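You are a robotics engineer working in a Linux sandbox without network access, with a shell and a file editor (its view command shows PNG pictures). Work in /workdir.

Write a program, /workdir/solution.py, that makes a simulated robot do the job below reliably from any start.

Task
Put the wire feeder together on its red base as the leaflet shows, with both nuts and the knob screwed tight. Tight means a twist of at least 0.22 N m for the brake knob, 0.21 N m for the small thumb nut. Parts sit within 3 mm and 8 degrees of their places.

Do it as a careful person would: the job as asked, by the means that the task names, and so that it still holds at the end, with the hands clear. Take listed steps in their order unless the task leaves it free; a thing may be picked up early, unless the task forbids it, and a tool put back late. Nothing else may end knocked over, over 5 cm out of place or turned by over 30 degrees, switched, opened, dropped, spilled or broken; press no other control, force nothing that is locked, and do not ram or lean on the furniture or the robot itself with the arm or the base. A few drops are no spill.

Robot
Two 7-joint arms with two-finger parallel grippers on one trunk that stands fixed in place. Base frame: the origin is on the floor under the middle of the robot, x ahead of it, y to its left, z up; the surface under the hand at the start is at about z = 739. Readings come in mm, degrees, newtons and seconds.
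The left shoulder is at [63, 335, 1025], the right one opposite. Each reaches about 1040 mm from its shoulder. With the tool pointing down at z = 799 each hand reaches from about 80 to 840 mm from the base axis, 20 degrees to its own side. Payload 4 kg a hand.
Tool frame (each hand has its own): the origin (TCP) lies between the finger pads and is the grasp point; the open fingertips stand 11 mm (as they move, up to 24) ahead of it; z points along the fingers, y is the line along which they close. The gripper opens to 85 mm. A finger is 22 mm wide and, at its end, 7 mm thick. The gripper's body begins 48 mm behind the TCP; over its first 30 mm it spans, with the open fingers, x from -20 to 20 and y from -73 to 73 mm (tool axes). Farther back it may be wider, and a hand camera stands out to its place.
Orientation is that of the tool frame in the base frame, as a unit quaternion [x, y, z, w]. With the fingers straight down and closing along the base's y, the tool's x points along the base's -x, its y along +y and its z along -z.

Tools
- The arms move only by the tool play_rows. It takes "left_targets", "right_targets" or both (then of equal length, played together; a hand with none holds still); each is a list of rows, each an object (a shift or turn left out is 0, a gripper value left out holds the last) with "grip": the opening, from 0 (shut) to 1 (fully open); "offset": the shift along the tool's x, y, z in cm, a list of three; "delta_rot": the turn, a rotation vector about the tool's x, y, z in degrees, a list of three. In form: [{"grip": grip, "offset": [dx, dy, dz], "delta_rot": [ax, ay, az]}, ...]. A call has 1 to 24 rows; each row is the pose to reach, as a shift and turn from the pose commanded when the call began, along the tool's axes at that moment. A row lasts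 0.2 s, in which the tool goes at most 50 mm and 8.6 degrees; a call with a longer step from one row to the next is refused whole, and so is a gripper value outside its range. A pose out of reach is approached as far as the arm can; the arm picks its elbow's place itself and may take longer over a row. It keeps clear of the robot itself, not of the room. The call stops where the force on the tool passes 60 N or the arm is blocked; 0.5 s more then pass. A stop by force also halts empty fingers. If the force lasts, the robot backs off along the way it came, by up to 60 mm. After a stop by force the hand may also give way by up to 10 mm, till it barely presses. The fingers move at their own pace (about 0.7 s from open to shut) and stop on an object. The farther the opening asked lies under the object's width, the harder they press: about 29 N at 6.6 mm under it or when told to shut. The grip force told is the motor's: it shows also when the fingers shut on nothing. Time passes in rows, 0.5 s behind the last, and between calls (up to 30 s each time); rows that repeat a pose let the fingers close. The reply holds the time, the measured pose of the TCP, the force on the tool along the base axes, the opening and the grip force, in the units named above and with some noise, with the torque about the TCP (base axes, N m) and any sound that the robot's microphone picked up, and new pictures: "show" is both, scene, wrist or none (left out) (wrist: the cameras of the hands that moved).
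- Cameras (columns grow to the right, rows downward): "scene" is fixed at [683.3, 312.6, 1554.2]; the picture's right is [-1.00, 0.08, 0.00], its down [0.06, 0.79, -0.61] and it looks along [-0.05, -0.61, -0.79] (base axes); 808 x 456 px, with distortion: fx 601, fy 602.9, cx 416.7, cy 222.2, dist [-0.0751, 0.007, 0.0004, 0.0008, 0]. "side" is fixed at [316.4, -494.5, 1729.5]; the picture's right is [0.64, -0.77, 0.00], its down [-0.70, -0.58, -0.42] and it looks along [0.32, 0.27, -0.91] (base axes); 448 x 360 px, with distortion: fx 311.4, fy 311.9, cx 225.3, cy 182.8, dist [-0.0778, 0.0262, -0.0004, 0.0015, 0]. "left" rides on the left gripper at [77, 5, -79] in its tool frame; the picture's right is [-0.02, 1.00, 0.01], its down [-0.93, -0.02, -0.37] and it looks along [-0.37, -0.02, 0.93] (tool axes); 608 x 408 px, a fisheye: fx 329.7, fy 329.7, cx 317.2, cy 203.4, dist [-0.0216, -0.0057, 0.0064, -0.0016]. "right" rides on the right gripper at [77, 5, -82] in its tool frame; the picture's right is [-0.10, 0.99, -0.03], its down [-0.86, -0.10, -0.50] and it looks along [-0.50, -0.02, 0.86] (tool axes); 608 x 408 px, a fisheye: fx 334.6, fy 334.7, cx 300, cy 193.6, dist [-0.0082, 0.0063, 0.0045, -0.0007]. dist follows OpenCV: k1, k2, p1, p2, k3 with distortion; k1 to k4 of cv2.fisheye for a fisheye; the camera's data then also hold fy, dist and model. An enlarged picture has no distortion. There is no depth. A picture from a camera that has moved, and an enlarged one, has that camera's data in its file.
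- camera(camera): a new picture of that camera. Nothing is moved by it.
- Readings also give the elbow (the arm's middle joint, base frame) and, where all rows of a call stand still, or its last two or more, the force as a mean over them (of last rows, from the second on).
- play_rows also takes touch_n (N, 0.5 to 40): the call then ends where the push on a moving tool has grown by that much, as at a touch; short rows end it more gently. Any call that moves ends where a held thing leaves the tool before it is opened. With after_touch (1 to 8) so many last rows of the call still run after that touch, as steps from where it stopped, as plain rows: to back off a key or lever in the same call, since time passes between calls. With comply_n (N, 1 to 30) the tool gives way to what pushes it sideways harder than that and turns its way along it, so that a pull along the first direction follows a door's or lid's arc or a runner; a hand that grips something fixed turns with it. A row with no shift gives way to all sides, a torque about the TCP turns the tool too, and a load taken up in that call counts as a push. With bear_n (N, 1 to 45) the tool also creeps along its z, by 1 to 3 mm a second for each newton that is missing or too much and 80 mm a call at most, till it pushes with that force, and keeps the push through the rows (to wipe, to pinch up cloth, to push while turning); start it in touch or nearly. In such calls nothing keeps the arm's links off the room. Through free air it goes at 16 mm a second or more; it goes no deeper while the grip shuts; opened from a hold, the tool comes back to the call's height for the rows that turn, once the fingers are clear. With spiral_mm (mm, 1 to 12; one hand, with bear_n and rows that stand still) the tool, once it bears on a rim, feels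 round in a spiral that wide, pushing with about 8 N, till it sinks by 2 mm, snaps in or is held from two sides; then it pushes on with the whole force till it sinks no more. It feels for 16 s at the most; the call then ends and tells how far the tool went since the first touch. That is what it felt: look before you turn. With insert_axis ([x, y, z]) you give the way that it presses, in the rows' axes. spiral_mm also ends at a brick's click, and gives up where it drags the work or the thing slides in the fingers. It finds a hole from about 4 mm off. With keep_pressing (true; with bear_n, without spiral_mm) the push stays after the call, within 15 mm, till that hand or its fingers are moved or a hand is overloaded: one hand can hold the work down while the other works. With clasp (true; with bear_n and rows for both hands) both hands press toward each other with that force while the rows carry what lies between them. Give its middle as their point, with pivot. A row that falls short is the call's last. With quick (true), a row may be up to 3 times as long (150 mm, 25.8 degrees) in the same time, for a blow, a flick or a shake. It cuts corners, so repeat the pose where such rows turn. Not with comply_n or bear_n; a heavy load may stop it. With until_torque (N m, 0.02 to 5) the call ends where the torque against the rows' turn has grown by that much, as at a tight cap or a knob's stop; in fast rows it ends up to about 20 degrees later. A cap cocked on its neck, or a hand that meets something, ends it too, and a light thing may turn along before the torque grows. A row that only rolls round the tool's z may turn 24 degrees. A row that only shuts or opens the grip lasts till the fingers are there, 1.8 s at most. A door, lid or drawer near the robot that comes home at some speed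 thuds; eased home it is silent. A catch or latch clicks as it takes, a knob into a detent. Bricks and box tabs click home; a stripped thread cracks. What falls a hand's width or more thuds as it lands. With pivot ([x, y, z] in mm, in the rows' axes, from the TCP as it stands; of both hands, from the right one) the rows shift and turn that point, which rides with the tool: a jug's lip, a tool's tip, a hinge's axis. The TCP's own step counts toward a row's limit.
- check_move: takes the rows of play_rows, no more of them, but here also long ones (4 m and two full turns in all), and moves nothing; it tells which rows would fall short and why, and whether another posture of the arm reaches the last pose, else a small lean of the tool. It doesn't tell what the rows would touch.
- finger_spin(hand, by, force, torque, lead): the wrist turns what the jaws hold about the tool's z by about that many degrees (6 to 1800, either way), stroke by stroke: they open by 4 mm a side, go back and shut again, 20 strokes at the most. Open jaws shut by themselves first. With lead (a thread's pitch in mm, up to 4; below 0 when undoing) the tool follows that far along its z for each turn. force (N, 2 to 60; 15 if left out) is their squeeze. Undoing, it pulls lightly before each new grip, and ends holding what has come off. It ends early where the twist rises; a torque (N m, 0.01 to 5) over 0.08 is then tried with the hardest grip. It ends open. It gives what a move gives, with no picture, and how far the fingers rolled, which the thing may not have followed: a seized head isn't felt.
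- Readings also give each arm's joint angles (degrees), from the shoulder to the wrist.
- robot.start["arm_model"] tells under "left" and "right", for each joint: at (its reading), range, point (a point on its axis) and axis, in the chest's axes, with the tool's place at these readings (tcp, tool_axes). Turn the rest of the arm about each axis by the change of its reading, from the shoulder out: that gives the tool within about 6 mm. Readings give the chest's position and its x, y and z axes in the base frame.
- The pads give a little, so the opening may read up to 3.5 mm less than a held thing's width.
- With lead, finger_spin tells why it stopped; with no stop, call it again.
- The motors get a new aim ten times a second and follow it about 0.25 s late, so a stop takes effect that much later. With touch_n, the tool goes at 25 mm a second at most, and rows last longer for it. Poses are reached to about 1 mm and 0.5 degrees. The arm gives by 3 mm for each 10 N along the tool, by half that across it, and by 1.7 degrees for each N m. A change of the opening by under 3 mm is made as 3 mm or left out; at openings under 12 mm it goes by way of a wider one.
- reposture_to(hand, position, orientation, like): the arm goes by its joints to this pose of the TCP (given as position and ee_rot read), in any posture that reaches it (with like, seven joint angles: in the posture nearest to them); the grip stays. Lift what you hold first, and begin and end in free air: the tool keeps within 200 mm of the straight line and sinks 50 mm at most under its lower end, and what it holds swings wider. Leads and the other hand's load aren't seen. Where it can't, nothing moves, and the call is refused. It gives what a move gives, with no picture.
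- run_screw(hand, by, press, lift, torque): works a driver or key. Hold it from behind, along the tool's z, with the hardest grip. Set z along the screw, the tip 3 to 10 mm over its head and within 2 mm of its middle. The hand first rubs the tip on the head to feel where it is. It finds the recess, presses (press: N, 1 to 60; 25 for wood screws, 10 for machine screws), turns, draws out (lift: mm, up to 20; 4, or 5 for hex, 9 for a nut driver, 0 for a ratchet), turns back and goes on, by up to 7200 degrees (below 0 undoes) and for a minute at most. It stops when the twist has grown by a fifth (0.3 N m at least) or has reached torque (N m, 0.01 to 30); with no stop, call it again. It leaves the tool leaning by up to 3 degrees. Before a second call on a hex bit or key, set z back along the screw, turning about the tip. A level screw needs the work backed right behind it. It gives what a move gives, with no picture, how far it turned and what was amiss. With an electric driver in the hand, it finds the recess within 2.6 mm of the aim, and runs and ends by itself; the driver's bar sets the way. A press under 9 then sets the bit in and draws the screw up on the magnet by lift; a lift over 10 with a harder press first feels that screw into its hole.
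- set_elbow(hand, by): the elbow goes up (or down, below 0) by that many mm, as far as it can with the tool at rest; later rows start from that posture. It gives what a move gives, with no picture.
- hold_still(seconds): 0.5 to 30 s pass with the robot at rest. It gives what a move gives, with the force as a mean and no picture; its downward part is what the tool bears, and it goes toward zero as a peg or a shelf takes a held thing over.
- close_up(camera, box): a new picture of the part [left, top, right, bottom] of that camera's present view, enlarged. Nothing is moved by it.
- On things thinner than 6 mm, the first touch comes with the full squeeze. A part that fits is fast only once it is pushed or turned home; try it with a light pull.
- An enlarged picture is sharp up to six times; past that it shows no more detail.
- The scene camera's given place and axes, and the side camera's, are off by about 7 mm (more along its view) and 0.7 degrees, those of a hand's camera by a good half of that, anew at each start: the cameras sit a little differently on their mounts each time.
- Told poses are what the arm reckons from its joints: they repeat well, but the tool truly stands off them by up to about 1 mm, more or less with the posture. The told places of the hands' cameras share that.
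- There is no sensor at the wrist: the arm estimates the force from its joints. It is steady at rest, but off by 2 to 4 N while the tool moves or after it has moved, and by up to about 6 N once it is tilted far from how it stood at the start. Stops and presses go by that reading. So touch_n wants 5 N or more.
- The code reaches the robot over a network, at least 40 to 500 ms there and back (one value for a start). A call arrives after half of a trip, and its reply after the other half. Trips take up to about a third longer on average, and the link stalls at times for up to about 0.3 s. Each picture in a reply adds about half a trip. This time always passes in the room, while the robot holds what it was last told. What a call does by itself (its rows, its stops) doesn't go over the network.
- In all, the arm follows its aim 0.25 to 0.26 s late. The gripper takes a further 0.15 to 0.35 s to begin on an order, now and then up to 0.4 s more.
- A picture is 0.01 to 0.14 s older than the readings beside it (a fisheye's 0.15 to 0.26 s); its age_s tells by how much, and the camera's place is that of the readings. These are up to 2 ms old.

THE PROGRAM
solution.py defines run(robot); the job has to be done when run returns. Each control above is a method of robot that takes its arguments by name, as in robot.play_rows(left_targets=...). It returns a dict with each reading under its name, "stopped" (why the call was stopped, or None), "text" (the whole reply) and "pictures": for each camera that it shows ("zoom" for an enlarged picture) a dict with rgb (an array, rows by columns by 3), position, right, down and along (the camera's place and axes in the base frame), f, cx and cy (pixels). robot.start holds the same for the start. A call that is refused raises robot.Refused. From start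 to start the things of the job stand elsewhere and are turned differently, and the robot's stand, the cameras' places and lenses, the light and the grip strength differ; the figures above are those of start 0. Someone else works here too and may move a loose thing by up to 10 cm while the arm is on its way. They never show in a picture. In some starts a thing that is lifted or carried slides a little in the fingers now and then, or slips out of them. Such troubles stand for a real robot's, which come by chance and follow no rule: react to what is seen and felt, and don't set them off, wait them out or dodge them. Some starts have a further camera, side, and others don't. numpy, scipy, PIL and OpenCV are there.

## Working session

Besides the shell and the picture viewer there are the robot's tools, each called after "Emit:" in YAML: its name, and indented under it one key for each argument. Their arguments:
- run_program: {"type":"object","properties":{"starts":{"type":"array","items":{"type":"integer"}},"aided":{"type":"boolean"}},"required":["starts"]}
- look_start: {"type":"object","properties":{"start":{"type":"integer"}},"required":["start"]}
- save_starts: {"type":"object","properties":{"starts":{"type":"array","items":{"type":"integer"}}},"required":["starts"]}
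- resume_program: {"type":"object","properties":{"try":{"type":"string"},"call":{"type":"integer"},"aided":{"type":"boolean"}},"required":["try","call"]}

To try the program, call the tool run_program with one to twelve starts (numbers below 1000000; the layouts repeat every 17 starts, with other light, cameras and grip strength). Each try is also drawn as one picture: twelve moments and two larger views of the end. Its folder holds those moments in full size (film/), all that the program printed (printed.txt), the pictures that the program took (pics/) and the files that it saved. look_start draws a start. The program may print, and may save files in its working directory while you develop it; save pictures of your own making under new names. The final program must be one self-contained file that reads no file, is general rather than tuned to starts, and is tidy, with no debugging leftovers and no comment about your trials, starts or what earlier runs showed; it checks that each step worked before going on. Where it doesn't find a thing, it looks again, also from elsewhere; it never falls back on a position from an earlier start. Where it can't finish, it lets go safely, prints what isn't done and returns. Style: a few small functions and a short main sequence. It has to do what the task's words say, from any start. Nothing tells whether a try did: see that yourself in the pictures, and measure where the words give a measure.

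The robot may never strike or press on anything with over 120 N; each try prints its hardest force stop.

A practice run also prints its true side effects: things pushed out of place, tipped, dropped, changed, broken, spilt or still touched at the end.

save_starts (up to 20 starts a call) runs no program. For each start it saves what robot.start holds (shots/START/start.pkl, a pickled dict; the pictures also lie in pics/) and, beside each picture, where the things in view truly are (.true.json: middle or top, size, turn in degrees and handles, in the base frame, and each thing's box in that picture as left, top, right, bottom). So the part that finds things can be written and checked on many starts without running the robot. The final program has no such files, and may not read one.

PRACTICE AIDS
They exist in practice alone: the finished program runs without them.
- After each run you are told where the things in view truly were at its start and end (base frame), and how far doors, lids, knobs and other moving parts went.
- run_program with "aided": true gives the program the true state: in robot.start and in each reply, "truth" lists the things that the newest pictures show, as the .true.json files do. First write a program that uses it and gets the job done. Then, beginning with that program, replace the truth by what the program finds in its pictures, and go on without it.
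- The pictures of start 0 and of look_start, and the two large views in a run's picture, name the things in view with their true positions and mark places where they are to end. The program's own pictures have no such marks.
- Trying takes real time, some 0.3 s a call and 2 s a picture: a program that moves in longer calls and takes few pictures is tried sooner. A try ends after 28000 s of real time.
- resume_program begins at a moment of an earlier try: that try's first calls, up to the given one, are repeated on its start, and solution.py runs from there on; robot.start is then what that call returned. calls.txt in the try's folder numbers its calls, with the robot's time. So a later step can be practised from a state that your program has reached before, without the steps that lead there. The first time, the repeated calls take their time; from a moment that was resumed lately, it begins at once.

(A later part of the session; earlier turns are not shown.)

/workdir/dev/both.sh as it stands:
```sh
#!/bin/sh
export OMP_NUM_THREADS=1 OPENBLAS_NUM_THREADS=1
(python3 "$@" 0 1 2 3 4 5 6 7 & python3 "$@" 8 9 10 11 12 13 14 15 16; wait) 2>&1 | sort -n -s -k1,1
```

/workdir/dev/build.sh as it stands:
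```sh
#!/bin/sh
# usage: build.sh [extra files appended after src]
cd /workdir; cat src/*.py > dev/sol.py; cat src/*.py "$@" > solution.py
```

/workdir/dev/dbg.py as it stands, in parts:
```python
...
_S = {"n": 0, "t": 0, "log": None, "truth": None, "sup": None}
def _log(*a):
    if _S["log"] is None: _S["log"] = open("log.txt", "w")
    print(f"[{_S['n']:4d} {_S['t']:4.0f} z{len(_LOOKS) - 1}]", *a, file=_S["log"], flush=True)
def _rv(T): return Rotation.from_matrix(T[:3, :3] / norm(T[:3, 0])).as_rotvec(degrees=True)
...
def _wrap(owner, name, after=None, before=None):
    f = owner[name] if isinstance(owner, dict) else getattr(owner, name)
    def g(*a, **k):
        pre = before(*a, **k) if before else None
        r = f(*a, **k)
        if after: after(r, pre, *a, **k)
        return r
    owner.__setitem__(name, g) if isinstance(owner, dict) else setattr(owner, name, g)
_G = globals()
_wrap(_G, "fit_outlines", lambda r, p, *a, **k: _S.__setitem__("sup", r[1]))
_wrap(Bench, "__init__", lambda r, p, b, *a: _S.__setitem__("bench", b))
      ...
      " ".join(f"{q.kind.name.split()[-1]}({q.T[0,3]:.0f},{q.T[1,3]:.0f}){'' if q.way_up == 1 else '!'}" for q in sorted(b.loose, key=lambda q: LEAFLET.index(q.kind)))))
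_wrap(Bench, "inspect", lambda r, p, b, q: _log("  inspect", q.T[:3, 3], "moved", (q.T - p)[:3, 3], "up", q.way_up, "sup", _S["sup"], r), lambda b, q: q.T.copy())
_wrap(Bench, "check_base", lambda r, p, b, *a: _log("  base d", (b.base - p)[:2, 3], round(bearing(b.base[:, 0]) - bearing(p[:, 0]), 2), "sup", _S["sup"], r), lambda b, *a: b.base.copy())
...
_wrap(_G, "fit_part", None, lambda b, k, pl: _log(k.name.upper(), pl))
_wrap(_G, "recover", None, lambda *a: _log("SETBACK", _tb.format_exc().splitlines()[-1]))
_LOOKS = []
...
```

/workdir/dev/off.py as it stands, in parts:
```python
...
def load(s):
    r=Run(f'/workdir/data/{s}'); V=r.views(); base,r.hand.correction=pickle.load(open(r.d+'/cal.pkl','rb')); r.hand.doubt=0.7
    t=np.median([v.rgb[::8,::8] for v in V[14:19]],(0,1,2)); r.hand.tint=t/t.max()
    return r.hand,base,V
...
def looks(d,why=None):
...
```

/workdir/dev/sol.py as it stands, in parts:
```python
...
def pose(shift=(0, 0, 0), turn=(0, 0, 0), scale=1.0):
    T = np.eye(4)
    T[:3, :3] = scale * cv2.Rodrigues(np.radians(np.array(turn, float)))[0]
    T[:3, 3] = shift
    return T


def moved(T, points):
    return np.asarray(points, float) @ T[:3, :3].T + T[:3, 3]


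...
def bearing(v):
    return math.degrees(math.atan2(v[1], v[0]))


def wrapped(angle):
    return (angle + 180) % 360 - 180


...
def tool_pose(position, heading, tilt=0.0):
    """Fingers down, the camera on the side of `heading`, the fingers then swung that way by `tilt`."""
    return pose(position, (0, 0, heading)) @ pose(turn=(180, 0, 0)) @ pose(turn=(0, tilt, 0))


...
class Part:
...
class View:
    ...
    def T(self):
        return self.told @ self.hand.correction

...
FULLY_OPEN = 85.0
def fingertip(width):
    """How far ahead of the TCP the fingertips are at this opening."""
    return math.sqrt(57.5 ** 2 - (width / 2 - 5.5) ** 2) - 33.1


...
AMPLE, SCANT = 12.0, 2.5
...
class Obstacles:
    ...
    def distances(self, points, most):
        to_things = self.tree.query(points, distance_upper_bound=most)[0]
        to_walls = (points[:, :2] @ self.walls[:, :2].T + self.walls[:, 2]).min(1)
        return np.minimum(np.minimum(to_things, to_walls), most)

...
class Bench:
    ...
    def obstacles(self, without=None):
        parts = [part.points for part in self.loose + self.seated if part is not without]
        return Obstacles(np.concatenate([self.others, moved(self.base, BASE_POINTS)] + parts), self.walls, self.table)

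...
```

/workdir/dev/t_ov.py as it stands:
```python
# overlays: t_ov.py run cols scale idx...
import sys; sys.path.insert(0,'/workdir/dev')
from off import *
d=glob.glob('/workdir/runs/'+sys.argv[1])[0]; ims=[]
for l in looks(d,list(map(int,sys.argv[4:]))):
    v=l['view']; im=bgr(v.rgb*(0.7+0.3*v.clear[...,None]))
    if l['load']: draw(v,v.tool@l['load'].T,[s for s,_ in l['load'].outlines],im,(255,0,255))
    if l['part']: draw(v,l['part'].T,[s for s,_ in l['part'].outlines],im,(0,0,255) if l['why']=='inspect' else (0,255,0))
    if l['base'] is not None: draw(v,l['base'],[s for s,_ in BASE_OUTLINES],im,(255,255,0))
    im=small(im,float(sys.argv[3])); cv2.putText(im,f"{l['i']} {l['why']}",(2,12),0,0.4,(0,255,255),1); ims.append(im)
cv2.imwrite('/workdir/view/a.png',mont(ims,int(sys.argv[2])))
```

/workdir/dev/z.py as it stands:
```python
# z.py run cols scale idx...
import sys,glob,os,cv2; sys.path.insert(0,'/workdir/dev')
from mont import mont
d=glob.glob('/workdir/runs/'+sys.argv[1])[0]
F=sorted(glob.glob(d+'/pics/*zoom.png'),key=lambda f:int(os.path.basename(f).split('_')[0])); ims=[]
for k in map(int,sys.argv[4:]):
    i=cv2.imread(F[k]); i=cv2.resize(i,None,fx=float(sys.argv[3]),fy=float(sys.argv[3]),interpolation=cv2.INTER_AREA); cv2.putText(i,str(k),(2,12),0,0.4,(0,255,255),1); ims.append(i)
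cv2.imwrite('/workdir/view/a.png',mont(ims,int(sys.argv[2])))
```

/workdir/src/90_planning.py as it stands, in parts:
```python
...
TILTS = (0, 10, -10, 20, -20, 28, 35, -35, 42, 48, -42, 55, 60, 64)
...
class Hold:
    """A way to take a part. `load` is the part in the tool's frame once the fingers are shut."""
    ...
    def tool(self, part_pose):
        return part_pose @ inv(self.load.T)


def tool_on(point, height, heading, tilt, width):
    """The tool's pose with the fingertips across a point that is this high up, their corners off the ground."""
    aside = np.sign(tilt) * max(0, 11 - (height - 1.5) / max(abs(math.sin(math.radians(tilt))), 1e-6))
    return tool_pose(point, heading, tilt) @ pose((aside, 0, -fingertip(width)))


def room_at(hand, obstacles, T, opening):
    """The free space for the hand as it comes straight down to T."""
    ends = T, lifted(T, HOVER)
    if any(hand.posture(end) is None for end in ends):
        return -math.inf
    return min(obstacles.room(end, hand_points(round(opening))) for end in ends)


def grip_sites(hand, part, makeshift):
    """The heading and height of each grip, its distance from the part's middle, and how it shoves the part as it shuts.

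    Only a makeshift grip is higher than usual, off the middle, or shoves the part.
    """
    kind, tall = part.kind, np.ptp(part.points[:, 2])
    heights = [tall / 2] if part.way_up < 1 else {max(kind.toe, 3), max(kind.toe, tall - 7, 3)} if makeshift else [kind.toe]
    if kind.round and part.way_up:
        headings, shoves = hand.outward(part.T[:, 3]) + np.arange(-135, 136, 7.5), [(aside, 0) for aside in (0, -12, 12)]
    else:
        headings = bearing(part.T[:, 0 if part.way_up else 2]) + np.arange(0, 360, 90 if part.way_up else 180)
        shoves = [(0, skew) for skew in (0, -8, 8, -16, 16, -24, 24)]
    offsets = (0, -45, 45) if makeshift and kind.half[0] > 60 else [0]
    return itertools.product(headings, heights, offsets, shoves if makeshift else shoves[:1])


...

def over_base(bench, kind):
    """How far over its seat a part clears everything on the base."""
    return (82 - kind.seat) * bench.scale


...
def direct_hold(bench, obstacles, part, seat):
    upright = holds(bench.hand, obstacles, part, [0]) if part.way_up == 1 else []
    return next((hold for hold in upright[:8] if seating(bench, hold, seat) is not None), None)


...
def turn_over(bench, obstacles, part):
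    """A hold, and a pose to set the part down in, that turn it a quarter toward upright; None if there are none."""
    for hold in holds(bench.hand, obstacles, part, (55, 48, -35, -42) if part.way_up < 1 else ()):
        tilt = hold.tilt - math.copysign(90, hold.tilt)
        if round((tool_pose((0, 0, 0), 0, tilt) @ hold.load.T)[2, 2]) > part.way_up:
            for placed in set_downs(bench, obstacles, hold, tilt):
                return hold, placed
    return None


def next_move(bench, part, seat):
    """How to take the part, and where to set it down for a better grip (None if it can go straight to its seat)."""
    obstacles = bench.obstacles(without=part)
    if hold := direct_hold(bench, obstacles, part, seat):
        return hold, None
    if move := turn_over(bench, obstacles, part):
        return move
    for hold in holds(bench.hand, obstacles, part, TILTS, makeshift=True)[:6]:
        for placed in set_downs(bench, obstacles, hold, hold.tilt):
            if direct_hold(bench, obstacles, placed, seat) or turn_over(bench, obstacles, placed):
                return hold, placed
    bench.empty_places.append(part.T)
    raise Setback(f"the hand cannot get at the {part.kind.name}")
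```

```bash
cd /workdir && python3 - <<'EOF'
p='src/90_planning.py'; s=open(p).read()
a=s.index("def grip_sites("); b=s.index("def over_base(")
s=s[:a]+'''def grips(hand, part, tilts, makeshift):
    """All grips on a part with what speaks against each, the plainest first.

    Only a makeshift grip is higher than usual or off the middle, or shoves or turns the part as it shuts.
    """
    kind, tall, outward = part.kind, np.ptp(part.points[:, 2]), hand.outward(part.T[:, 3])
    heights = [tall / 2] if part.way_up < 1 else {max(kind.toe, 3), max(kind.toe, tall - 7, 3)} if makeshift else [kind.toe]
    disc = kind.round and part.way_up
    if disc:
        headings = outward + np.arange(-135, 136, 5)
    else:
        headings = bearing(part.T[:, 0 if part.way_up else 2]) + np.arange(0, 360, 90 if part.way_up else 180)
    offsets = (0, -45, 45) if makeshift and kind.half[0] > 60 else [0]
    shoves = (0, -10, 10) if makeshift and disc else [0]
    skews = range(-24, 25, 8) if makeshift and not disc else [0]
    options = np.array(list(itertools.product(headings, tilts, heights, offsets, shoves, skews, (14, 8))))
    flaws = (abs(wrapped(options - (outward, 0, 0, 0, 0, 0, 14))) / (60, 15, 8, 30, 5, 8, 2.5)).sum(1)
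    return sorted(zip(flaws, options.tolist()))


def hold_by(part, heading, tilt, height, offset, shove, skew, play):
    points = part.points
    square = tool_pose((*moved(part.T, (offset, 0, 0))[:2], points[:, 2].min() + height), heading)
    shut = square @ pose((0, shove, 0), (0, 0, skew))
    between, width = moved(inv(shut), points), np.ptp(points @ square[:3, 1])
    corner = np.sign(tilt) * max(0, 11 - (height - 1.5) / max(abs(math.sin(math.radians(tilt))), 1e-6))
    lean = pose(turn=(0, tilt, 0)) @ pose((corner, 0, -fingertip(width)))
    opening = 2 * abs(between[abs(between[:, 0]) < 14, 1]).max() + play
    return Hold(shut @ lean, tilt, opening, width, Part(part.kind, inv(square @ lean) @ part.T))


def holds(hand, obstacles, part, tilts, makeshift=False):
    """The ways to grip a part, the best first."""
    found = []
    for flaws, grip in grips(hand, part, tilts, makeshift):
        while found and found[-1][0] >= AMPLE - flaws:
            yield found.pop()[1]
        hold = hold_by(part, *grip)
        room = room_at(hand, obstacles, hold.T, hold.opening) if hold.opening <= FULLY_OPEN else 0
        if room >= SCANT and hold.leaves_room(part, obstacles):
            found = sorted(found + [(room - flaws, hold)], key=lambda item: item[0])
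    yield from (hold for _, hold in reversed(found))


'''+s[b:]
a=s.index("def tool_on("); b=s.index("def room_at(")
s=s[:a]+s[b:]
s=s.replace('''        return part_pose @ inv(self.load.T)
''','''        return part_pose @ inv(self.load.T)

    def leaves_room(self, part, obstacles):
        """Whether the shutting fingers keep the part off its neighbours."""
        before, after = (obstacles.distances(points, 5).min() for points in (part.points, moved(self.T, self.load.points)))
        return after > before - 0.5
''')
s=s.replace("for hold in upright[:8] if","for hold in itertools.islice(upright, 8) if").replace("for hold in holds(bench.hand, obstacles, part, TILTS, makeshift=True)[:6]:","for hold in itertools.islice(holds(bench.hand, obstacles, part, TILTS, makeshift=True), 6):")
s=s.replace('''    for hold in holds(bench.hand, obstacles, part, (55, 48, -35, -42) if part.way_up < 1 else ()):''','''    for hold in holds(bench.hand, obstacles, part, (55, 48, -35, -42)) if part.way_up < 1 else ():''')
open(p,'w').write(s)
p='dev/dbg.py'; s=open(p).read()
s=s.replace('''_wrap(Bench, "inspect", lambda r, p, b, q: _log("  inspect", q.T[:3, 3], "moved", (q.T - p)[:3, 3], "up", q.way_up, "sup", _S["sup"], r), lambda b, q: q.T.copy())''','''def _pre_inspect(b, q): _S["sups"] = []; return q.T.copy()
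_wrap(Bench, "inspect", lambda r, p, b, q: _log("  inspect", q.T[:2, 3], "moved", (q.T - p)[:2, 3], "up", q.way_up, "sup", *_S["sups"], r), _pre_inspect)''')
s=s.replace('''_S.__setitem__("sup", r[1]))''','''(_S.__setitem__("sup", r[1]), _S.setdefault("sups", []).append(r[1])))''')
s=s.replace('''_log("SETBACK", _tb.format_exc().splitlines()[-1])''','''_log("SETBACK", _tb.format_exc().splitlines()[-1].split(": ", 1)[-1], *_S["sups"][-4:])''')
s=s.replace('''    print(f"[{_S['n']:4d} {_S['t']:4.0f} z{len(_LOOKS) - 1}]", *a, file=_S["log"], flush=True)''','''    print(f"c{_S['n']} z{len(_LOOKS) - 1}", *" ".join(map(str, a)).replace("[ ", "[").split(" "), file=_S["log"], flush=True) if "Traceback" in str(a) else print(f"c{_S['n']} z{len(_LOOKS) - 1}", " ".join(" ".join(map(str, a)).split()).replace("[ ", "[").replace(" ]", "]"), file=_S["log"], flush=True)''')
open(p,'w').write(s)
EOF
dev/build.sh dev/dbg.py; time dev/both.sh dev/t_plan.py c
```

```text
Traceback (most recent call last):
  File "/workdir/dev/t_plan.py", line 17, in <module>
    hold,placed=next_move(b,p,seat); T=hold.T; b.hold=None; b.travel(lifted(T,HOVER),hold.opening); room=b.obstacles(p).room(T,hand_points(round(hold.opening)))
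                ~~~~~~~~~^^^^^^^^^^
  File "/workdir/dev/sol.py", line 907, in next_move
    if hold := direct_hold(bench, obstacles, part, seat):
               ~~~~~~~~~~~^^^^^^^^^^^^^^^^^^^^^^^^^^^^^^
  File "/workdir/dev/sol.py", line 868, in direct_hold
    return next((hold for hold in itertools.islice(upright, 8) if seating(bench, hold, seat) is not None), None)
  File "/workdir/dev/sol.py", line 868, in <genexpr>
    return next((hold for hold in itertools.islice(upright, 8) if seating(bench, hold, seat) is not None), None)
                                  ~~~~~~~~~~~~~~~~^^^^^^^^^^^^
  File "/workdir/dev/sol.py", line 840, in holds
    hold = hold_by(part, *grip)
  File "/workdir/dev/sol.py", line 829, in hold_by
    lean = pose(turn=(0, tilt, 0)) @ pose((corner, 0, -fingertip(width)))
                                                       ~~~~~~~~~^^^^^^^
  File "/workdir/dev/sol.py", line 294, in fingertip
    return math.sqrt(57.5 ** 2 - (width / 2 - 5.5) ** 2) - 33.1
           ~~~~~~~~~^^^^^^^^^^^^^^^^^^^^^^^^^^^^^^^^^^^^
ValueError: math domain error
Traceback (most recent call last):
  File "/workdir/dev/t_plan.py", line 17, in <module>
    hold,placed=next_move(b,p,seat); T=hold.T; b.hold=None; b.travel(lifted(T,HOVER),hold.opening); room=b.obstacles(p).room(T,hand_points(round(hold.opening)))
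                ~~~~~~~~~^^^^^^^^^^
  File "/workdir/dev/sol.py", line 907, in next_move
    if hold := direct_hold(bench, obstacles, part, seat):
               ~~~~~~~~~~~^^^^^^^^^^^^^^^^^^^^^^^^^^^^^^
  File "/workdir/dev/sol.py", line 868, in direct_hold
    return next((hold for hold in itertools.islice(upright, 8) if seating(bench, hold, seat) is not None), None)
  File "/workdir/dev/sol.py", line 868, in <genexpr>
    return next((hold for hold in itertools.islice(upright, 8) if seating(bench, hold, seat) is not None), None)
                                  ~~~~~~~~~~~~~~~~^^^^^^^^^^^^
  File "/workdir/dev/sol.py", line 840, in holds
    hold = hold_by(part, *grip)
  File "/workdir/dev/sol.py", line 829, in hold_by
    lean = pose(turn=(0, tilt, 0)) @ pose((corner, 0, -fingertip(width)))
                                                       ~~~~~~~~~^^^^^^^
  File "/workdir/dev/sol.py", line 294, in fingertip
    return math.sqrt(57.5 ** 2 - (width / 2 - 5.5) ** 2) - 33.1
           ~~~~~~~~~^^^^^^^^^^^^^^^^^^^^^^^^^^^^^^^^^^^^
ValueError: math domain error
8 55 9s 1s |  bush(750,-322)t0 l0 r6 |  bush(736,-104)t0 l0 r5
9 67 9s 1s
real	0m24.399s
user	0m30.185s
sys	0m0.336s
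```

```bash
cd /workdir && sed -i 's/(width \/ 2 - 5.5) \*\* 2) - 33.1/(min(width, FULLY_OPEN) \/ 2 - 5.5) ** 2) - 33.1/' src/40_hand.py; dev/build.sh dev/dbg.py; time dev/both.sh dev/t_plan.py c 2>&1 | cut -c1-200 | tail -20
```

```text
0 66 8s 1s
1 67 11s 1s | guide(982,-29)t48 l0 r11
2 62 9s 1s
3 80 11s 1s | spool(741,314)t42 l0 r12 |  knob(804,331)t60 l0 r12
4 58 11s 1s
5 59 10s 1s | spool(885,81)t60 l0 r11
6 73 11s 1s |  bush(758,273)t42 l0 r12
7 68 11s 1s | FAIL roller(579,-370) there is no free
8 55 9s 1s |  bush(750,-322)t0 l0 r6 |  bush(736,-104)t0 l0 r5
9 67 9s 1s
10 66 10s 1s | cover(775,-408)t64 l0 r7
11 63 11s 1s
12 67 11s 1s | cover(544,-214)t0 l0 r12 narrow | b nut(722,-205)t0 l0 r8
13 55 11s 1s | spool(961,-98)t60 l0 r12 | FAIL spool(961,-98) there is no free
14 62 18s 1s | oller(881,-476)t42 l0 r4 narrow
15 57 10s 1s |  bush(772,-394)t0 l0 r3 | cover(729,-282)t0 l0 r12 narrow |  ring(869,69)t35 l0 r9
16 60 10s 1s |  bush(477,-528)t0 l0 r8
real	1m44.816s
user	3m8.988s
sys	0m0.656s
```

Emit:
run_program:
  starts: [0,1,2,3]

```text
start 0: the program ran to its end; ended at 1234 s after 571 calls; force stops 0; side effects: none; picture: runs/018_start0/film.png
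truly, at the start (base frame, mm): feeder base middle [590.0, -281.0, 776.0], turned -102.0 degrees; cork brake ring middle [347.0, -423.0, 744.0], turned 24.0 degrees; feed spool middle [472.0, -200.0, 754.0], turned 144.0 degrees; wide pressure ring middle [725.0, -140.0, 744.0], turned -93.0 degrees; brass bush middle [898.0, -39.0, 744.0], turned 69.0 degrees; grooved roller middle [709.0, -262.0, 745.0], turned -45.0 degrees; brass bush middle [601.0, -31.0, 744.0], turned 10.0 degrees; grooved roller middle [727.0, -512.0, 745.0], turned 156.0 degrees; brass bush middle [640.0, -75.0, 744.0], turned 81.0 degrees; grooved roller middle [633.0, -592.0, 745.0], turned 120.0 degrees; brass bush middle [473.0, -509.0, 744.0], turned -50.0 degrees; grooved roller middle [602.0, -559.0, 745.0], turned -139.0 degrees; brass bush middle [838.0, -50.0, 744.0], turned -97.0 degrees; grooved roller middle [498.0, -540.0, 745.0], turned 80.0 degrees; wire guide middle [725.0, -18.0, 756.0], turned 47.0 degrees; wire guide middle [720.0, -185.0, 756.0], turned -156.0 degrees
truly, at the end (base frame, mm): feeder base middle [589.0, -280.0, 776.0], turned -103.0 degrees; cork brake ring middle [610.0, -186.0, 754.0], turned 60.0 degrees; feed spool middle [610.0, -186.0, 773.0], turned 159.0 degrees; wide pressure ring middle [610.0, -186.0, 793.0], turned -91.0 degrees; brass bush middle [584.0, -358.0, 754.0], turned 13.0 degrees; grooved roller middle [566.0, -333.0, 765.0], turned 16.0 degrees; brass bush middle [574.0, -294.0, 754.0], turned 28.0 degrees; grooved roller middle [584.0, -358.0, 765.0], turned 153.0 degrees; brass bush middle [592.0, -319.0, 754.0], turned 60.0 degrees; grooved roller middle [593.0, -319.0, 765.0], turned 57.0 degrees; brass bush middle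 [601.0, -279.0, 754.0], turned -24.0 degrees; grooved roller middle [574.0, -294.0, 765.0], turned -114.0 degrees; brass bush middle [566.0, -333.0, 754.0], turned -89.0 degrees; grooved roller middle [601.0, -280.0, 765.0], turned 108.0 degrees; wire guide middle [563.0, -399.0, 766.0], turned 77.0 degrees; wire guide middle [599.0, -234.0, 766.0], turned -102.0 degrees
fitted 19 calls 571 time 1234.3

start 1: the program ran to its end; ended at 619 s after 369 calls; force stops 0; side effects: wf guide is still touched; picture: runs/018_start1/film.png
truly, at the start (base frame, mm): feeder base middle [542.0, -265.0, 784.0], turned -1.0 degrees; cork brake ring middle [383.0, -464.0, 754.0], turned 164.0 degrees; feed spool middle [786.0, -72.0, 764.0], turned 67.0 degrees; wide pressure ring middle [555.0, -475.0, 754.0], turned -59.0 degrees; brass bush middle [713.0, -129.0, 755.0], turned 84.0 degrees; grooved roller middle [887.0, -39.0, 756.0], turned -159.0 degrees; brass bush middle [696.0, -47.0, 755.0], turned 140.0 degrees; grooved roller middle [745.0, -508.0, 756.0], turned 101.0 degrees; brass bush middle [743.0, -284.0, 755.0], turned -139.0 degrees; grooved roller middle [650.0, -158.0, 756.0], turned 150.0 degrees; brass bush middle [778.0, -419.0, 755.0], turned -104.0 degrees; grooved roller middle [461.0, -366.0, 756.0], turned 76.0 degrees; brass bush middle [658.0, -481.0, 755.0], turned 135.0 degrees; grooved roller middle [649.0, -385.0, 756.0], turned 63.0 degrees; wire guide middle [750.0, -203.0, 766.0], turned 146.0 degrees; wire guide middle [983.0, -30.0, 766.0], turned -153.0 degrees
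truly, at the end (base frame, mm): feeder base middle [542.0, -265.0, 784.0], turned -1.0 degrees; cork brake ring middle [383.0, -464.0, 754.0], turned 164.0 degrees; feed spool middle [786.0, -72.0, 764.0], turned 67.0 degrees; wide pressure ring middle [555.0, -475.0, 754.0], turned -59.0 degrees; brass bush middle [559.0, -276.0, 764.0], turned 66.0 degrees; grooved roller middle [616.0, -255.0, 775.0], turned -158.0 degrees; brass bush middle [598.0, -277.0, 764.0], turned 115.0 degrees; grooved roller middle [598.0, -276.0, 775.0], turned 100.0 degrees; grooved roller middle [578.0, -254.0, 775.0], turned 148.0 degrees; grooved roller middle [541.0, -254.0, 775.0], turned 20.0 degrees; brass bush middle [540.0, -254.0, 764.0], turned -175.0 degrees; grooved roller middle [559.0, -276.0, 775.0], turned 52.0 degrees; wire guide middle [498.0, -264.0, 776.0], turned 179.0 degrees; wire guide middle [670.0, -132.0, 966.0], turned -163.0 degrees; roller cover middle [723.0, -394.0, 754.0], turned -115.0 degrees; brake knob middle [795.0, -285.0, 757.0], turned -158.0 degrees
brass bush: the brass bush is not where it was seen
h.travel(lifted(T, HOVER))
    ~~~~~~~~~~~~^^^^^^^^^^^^^^^^^^
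  File "solution.py", line 766, in travel
    hand.swing_to(T)
    ~~~~~~~~~~~~~^^^
  File "solution.py", line 372, in swing_to
    self.note(self.robot.reposture_to(
              ~~~~~~~~~~~~~~~~~~~~~~~^
        hand=self.side, position=T[:3, 3].tolist(), like=self.posture(T).tolist(),
        ^^^^^^^^^^^^^^^^^^^^^^^^^^^^^^^^^^^^^^^^^^^^^^^^^^^^^^^^^^^^^^^^^^^^^^^^^^
        orientation=Rotation.from_matrix(T[:3, :3]).as_quat().tolist()))
        ^^^^^^^^^^^^^^^^^^^^^^^^^^^^^^^^^^^^^^^^^^^^^^^^^^^^^^^^^^^^^^^
  File "solution.py", line 1105, in g
    try: rep = f(**k)
               ~^^^^^
           ~~~~~~~~~~~~^^
Refused: it found no way there; nothing moved

fitted 11 calls 368 time 619.3

start 2: the program ran to its end; ended at 1441 s after 594 calls; force stops 0; side effects: none; picture: runs/018_start2/film.png
truly, at the start (base frame, mm): feeder base middle [685.0, -219.0, 774.0], turned -102.0 degrees; cork brake ring middle [827.0, 41.0, 742.0], turned -14.0 degrees; feed spool middle [741.0, 3.0, 752.0], turned -108.0 degrees; wide pressure ring middle [554.0, -81.0, 742.0], turned 121.0 degrees; brass bush middle [503.0, -461.0, 742.0], turned 45.0 degrees; grooved roller middle [659.0, -412.0, 743.0], turned -10.0 degrees; brass bush middle [654.0, 94.0, 742.0], turned -53.0 degrees; grooved roller middle [764.0, -310.0, 743.0], turned 21.0 degrees; brass bush middle [764.0, -261.0, 742.0], turned -42.0 degrees; grooved roller middle [538.0, -318.0, 743.0], turned 109.0 degrees; brass bush middle [551.0, -531.0, 742.0], turned -119.0 degrees; grooved roller middle [709.0, -430.0, 743.0], turned -167.0 degrees; brass bush middle [484.0, -276.0, 742.0], turned 120.0 degrees; grooved roller middle [530.0, -244.0, 743.0], turned -103.0 degrees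; wire guide middle [607.0, -141.0, 754.0], turned -120.0 degrees; wire guide middle [568.0, -292.0, 754.0], turned -118.0 degrees
truly, at the end (base frame, mm): feeder base middle [685.0, -219.0, 774.0], turned -102.0 degrees; cork brake ring middle [704.0, -125.0, 752.0], turned -15.0 degrees; feed spool middle [704.0, -124.0, 772.0], turned -100.0 degrees; wide pressure ring middle [704.0, -124.0, 792.0], turned 113.0 degrees; brass bush middle [670.0, -234.0, 752.0], turned 110.0 degrees; grooved roller middle [688.0, -259.0, 764.0], turned 91.0 degrees; brass bush middle [681.0, -299.0, 752.0], turned -85.0 degrees; grooved roller middle [681.0, -299.0, 764.0], turned -23.0 degrees; brass bush middle [662.0, -274.0, 752.0], turned -59.0 degrees; grooved roller middle [670.0, -234.0, 764.0], turned 162.0 degrees; brass bush middle [689.0, -259.0, 752.0], turned -93.0 degrees; grooved roller middle [661.0, -274.0, 764.0], turned -95.0 degrees; brass bush middle [697.0, -219.0, 752.0], turned 117.0 degrees; grooved roller middle [697.0, -219.0, 764.0], turned -101.0 degrees; wire guide middle [660.0, -340.0, 765.0], turned -102.0 degrees; wire guide middle [695.0, -172.0, 765.0], turned -102.0 degrees
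fitted 19 calls 594 time 1440.4

start 3: the program ran to its end; ended at 974 s after 583 calls; force stops 0; side effects: none; picture: runs/018_start3/film.png
truly, at the start (base frame, mm): feeder base middle [571.0, -40.0, 773.0], turned -8.0 degrees; cork brake ring middle [665.0, -149.0, 739.0], turned -126.0 degrees; feed spool middle [740.0, 312.0, 750.0], turned 97.0 degrees; wide pressure ring middle [764.0, -219.0, 739.0], turned -19.0 degrees; brass bush middle [640.0, 203.0, 739.0], turned -69.0 degrees; grooved roller middle [614.0, 289.0, 740.0], turned 180.0 degrees; brass bush middle [841.0, -201.0, 739.0], turned 140.0 degrees; grooved roller middle [599.0, -249.0, 740.0], turned 142.0 degrees; brass bush middle [724.0, -257.0, 739.0], turned 122.0 degrees; grooved roller middle [535.0, -253.0, 740.0], turned 93.0 degrees; brass bush middle [766.0, 154.0, 739.0], turned -134.0 degrees; grooved roller middle [655.0, -296.0, 740.0], turned 163.0 degrees; brass bush middle [578.0, 166.0, 739.0], turned -142.0 degrees; grooved roller middle [772.0, 87.0, 740.0], turned -156.0 degrees; wire guide middle [510.0, 231.0, 752.0], turned 98.0 degrees; wire guide middle [734.0, 227.0, 752.0], turned -154.0 degrees
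truly, at the end (base frame, mm): feeder base middle [571.0, -40.0, 773.0], turned -8.0 degrees; cork brake ring middle [665.0, -149.0, 739.0], turned -126.0 degrees; feed spool middle [740.0, 312.0, 750.0], turned 97.0 degrees; wide pressure ring middle [764.0, -219.0, 739.0], turned -19.0 degrees; brass bush middle [613.0, -33.0, 750.0], turned -87.0 degrees; grooved roller middle [656.0, -38.0, 762.0], turned 144.0 degrees; brass bush middle [631.0, -60.0, 750.0], turned 152.0 degrees; grooved roller middle [588.0, -55.0, 762.0], turned 108.0 degrees; brass bush middle [571.0, -27.0, 750.0], turned 154.0 degrees; grooved roller middle [571.0, -27.0, 762.0], turned 166.0 degrees; brass bush middle [656.0, -38.0, 750.0], turned -116.0 degrees; grooved roller middle [613.0, -33.0, 762.0], turned 167.0 degrees; brass bush middle [589.0, -54.0, 750.0], turned -159.0 degrees; grooved roller middle [632.0, -61.0, 762.0], turned 107.0 degrees; wire guide middle [522.0, -33.0, 763.0], turned 172.0 degrees; wire guide middle [701.0, -57.0, 763.0], turned 172.0 degrees
brass bush: the brass bush is not where it was seen
cover: the cover is not in the fingers
cover: the cover is not in the fingers
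cover: the cover is not in the fingers
fitted 12 calls 583 time 974.1
```

```bash
cd /workdir && cat > dev/lg.py <<'EOF'
# notable lines of logs
import sys,glob,re
num=lambda s:[float(x) for x in re.findall(r'-?\d+\.?\d*',s)]
for d in sorted(sum((glob.glob('/workdir/runs/'+a) for a in sys.argv[1:]),[]),key=lambda d:(d.split('_start')[0],int(d.split('start')[1]))):
    print('==',d.split('/')[-1]); head=''
    for l in open(d+'/log.txt'):
        l=l.rstrip(); w=l.split(' ',2)[-1]; B=[num(x) for x in re.findall(r'\[([^\]]*)\]',w)]
        if re.match(r'[A-Z ]+ \(',w): head=w.split(' (')[0].split()[-1]; continue
        ok=False
        if w.startswith('inspect'): ok='up 1' in w and w.endswith('True') and max(b[0] for b in B[2:])>0.75
        if w.startswith('take'): ok=abs(num(w)[0])<45
        if w.startswith('base d'): ok=max(map(abs,B[0]))<1 and B[1][0]>0.8
        if w.startswith('load d'): ok=max(map(abs,B[0]+B[1]))<0.9 and B[2][0]>0.7
        if w.startswith('height'): ok=abs(num(w)[0])<1.6 and B[-1][0]>0.6
        if w.startswith('put_on'): ok=abs(num(w)[0])<1 or head in('NUT','KNOB')
        if w.startswith(('stroke','set_down','survey','.')): ok=True
        if w.startswith('stop') and head in('NUT','KNOB') and 'changed by as much' in w: ok=True
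        if not re.match(r'c\d+ z',l): ok=not re.match(r'\w*(Error|Refused|Stop)',l)
        if not ok: print(' ',head,l.replace('the force on the tool changed by as much as was asked; the commanded pose now lies on the row\'s line, as far along as the tool g','TOUCH').replace('play_rows stopped in ','').replace(' (right hand)','')[:190])
EOF
python3 dev/lg.py '018*'
```

```text
== 018_start0
  ROLLER c290 z59 load d [0.95 0.09 0.] [-0. 0. -0.] sup [0.94 0.93] w -0.1 None
  GUIDE c320 z65 stop: row 10: it sank and bears again, or is held from two sides; the commanded pose is now the measured one [599.5 -234.4 790.8] [0.6 -1.3 0.5]
  GUIDE c358 z71 height -0.36 sup [0.32]
  COVER c378 z75 height 2.44 sup [0.91 0.67 0.67]
  NUT c451 z83 height -0.05 sup [0.54 0.53]
  SPOOL c501 z91 load d [-0.04 0.14 0.] [0. -0. 0.] sup [0.5 1.] w -1.3 None
  KNOB c571 z100 END cpu 49 fitted 19
== 018_start1
  BUSH c64 z19 SETBACK the brass bush is not where it was seen
  BUSH c150 z41 height -1.12 sup [0.49 0.77]
  BUSH c223 z54 height 0.34 sup [0.55 0.67]
  GUIDE c363 z80 take tilt 55.0 open 16.5 q [21. 80. 0. 35. 37. 13. -42.]
  GUIDE c368 z80 REFUSED reposture_to it found no way there; nothing moved
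  GUIDE c368 z80 CRASH Traceback (most recent call last):
  GUIDE Refused: it found no way there; nothing moved
  GUIDE c368 z80 END cpu 53 fitted 11
== 018_start2
  BUSH c100 z26 height 0.64 sup [0.34 0.74]
  BUSH c120 z30 height 0.76 sup [0.39 0.74]
  BUSH c174 z39 height 0.88 sup [0.28 0.74]
  ROLLER c187 z42 load d [1.01 -0.09 0.] [-0. -0. -0.] sup [0.99 1.] w -0.5 None
  ROLLER c208 z46 load d [0.94 -0.07 0.] [-0. 0. -0.] sup [0.98 0.93] w -0.1 None
  COVER c326 z70 inspect [826.29 -191.95] moved [0.99 0.17] up 1 sup [0.68 0.79 1.] [0.61 0. 0.5] True
  RING c492 z87 stop: row 9: TOUCHo [704.9 -123.3 814.1] [0.6 -1.9 1.6]
  RING c492 z87 put_on: over seat 43.19
  RING c496 z88 height 2.93 sup [0.55 0.52]
  SPOOL c513 z90 inspect [544.32 90.45] moved [0.4 0.45] up 1 sup [0.65 1.] [0.21 0.09] [0.28] [0.23] True
  SPOOL c527 z92 stop: row 8: TOUCHo [705.2 -124. 812.2] [0.8 -3.3 0.]
  SPOOL c527 z92 put_on: over seat 33.51
  SPOOL c531 z93 height 2.53 sup [0.95 0.62]
  RING c546 z96 load d [1.22 -0.04 -0.] [0. 0. -0.] sup [0.94 0.98] w -0.4 None
  RING c553 z97 height 1.76 sup [0.68 0.71]
  KNOB c594 z101 END cpu 50 fitted 19
== 018_start3
  BUSH c80 z22 height -1.22 sup [0.46 0.8]
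  BUSH c84 z23 SETBACK the brass bush is not where it was seen
  BUSH c134 z38 inspect [566.53 78.53] moved [-0.47 -0.47] up 1 sup [0.74 0.74] [0.54] True
  BUSH c157 z43 height -1.83 sup [0.58 0.73]
  BUSH c186 z47 put_on: over seat 2.07
  BUSH c190 z48 height -0.83 sup [0.39 0.63]
  ROLLER c347 z75 base d [-0.08 -0.19] 0.11 sup [0.73 0.27 0.95 0. 0.25] True
  ROLLER c394 z83 stop: row 10: it sank and bears again, or is held from two sides; the commanded pose is now the measured one [655.4 -37.9 783.5] [-1.7 -0.8 0.2]
  GUIDE c425 z88 load d [0.87 0.05 -0.] [0. -0. 0.] sup [0.7] w -0.2 None
  GUIDE c428 z88 put_on: over seat 2.14
  GUIDE c432 z89 height 1.47 sup [0.42]
  COVER c472 z95 inspect [784.13 -45.01] moved [0.31 -1.36] up 1 sup [0.64 0.71 1.] [0.34 0. 0.21] True
  COVER c476 z95 SETBACK the cover is not in the fingers [0.64 0.71 1.] [0.34 0. 0.21]
  COVER c525 z110 inspect [791.25 -44.27] moved [0.89 -0.62] up 1 sup [0.52 0.79 1.] [0.09 1. 0.33] True
  COVER c529 z110 SETBACK the cover is not in the fingers [0.52 0.79 1.] [0.09 1. 0.33]
  COVER c578 z125 inspect [794.48 -45.98] moved [1.93 -2.33] up 1 sup [0.69 0.71 1.] True
  COVER c581 z125 SETBACK the cover is not in the fingers [0.69 0.71 1.]
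  COVER c583 z125 END cpu 83 fitted 12
```

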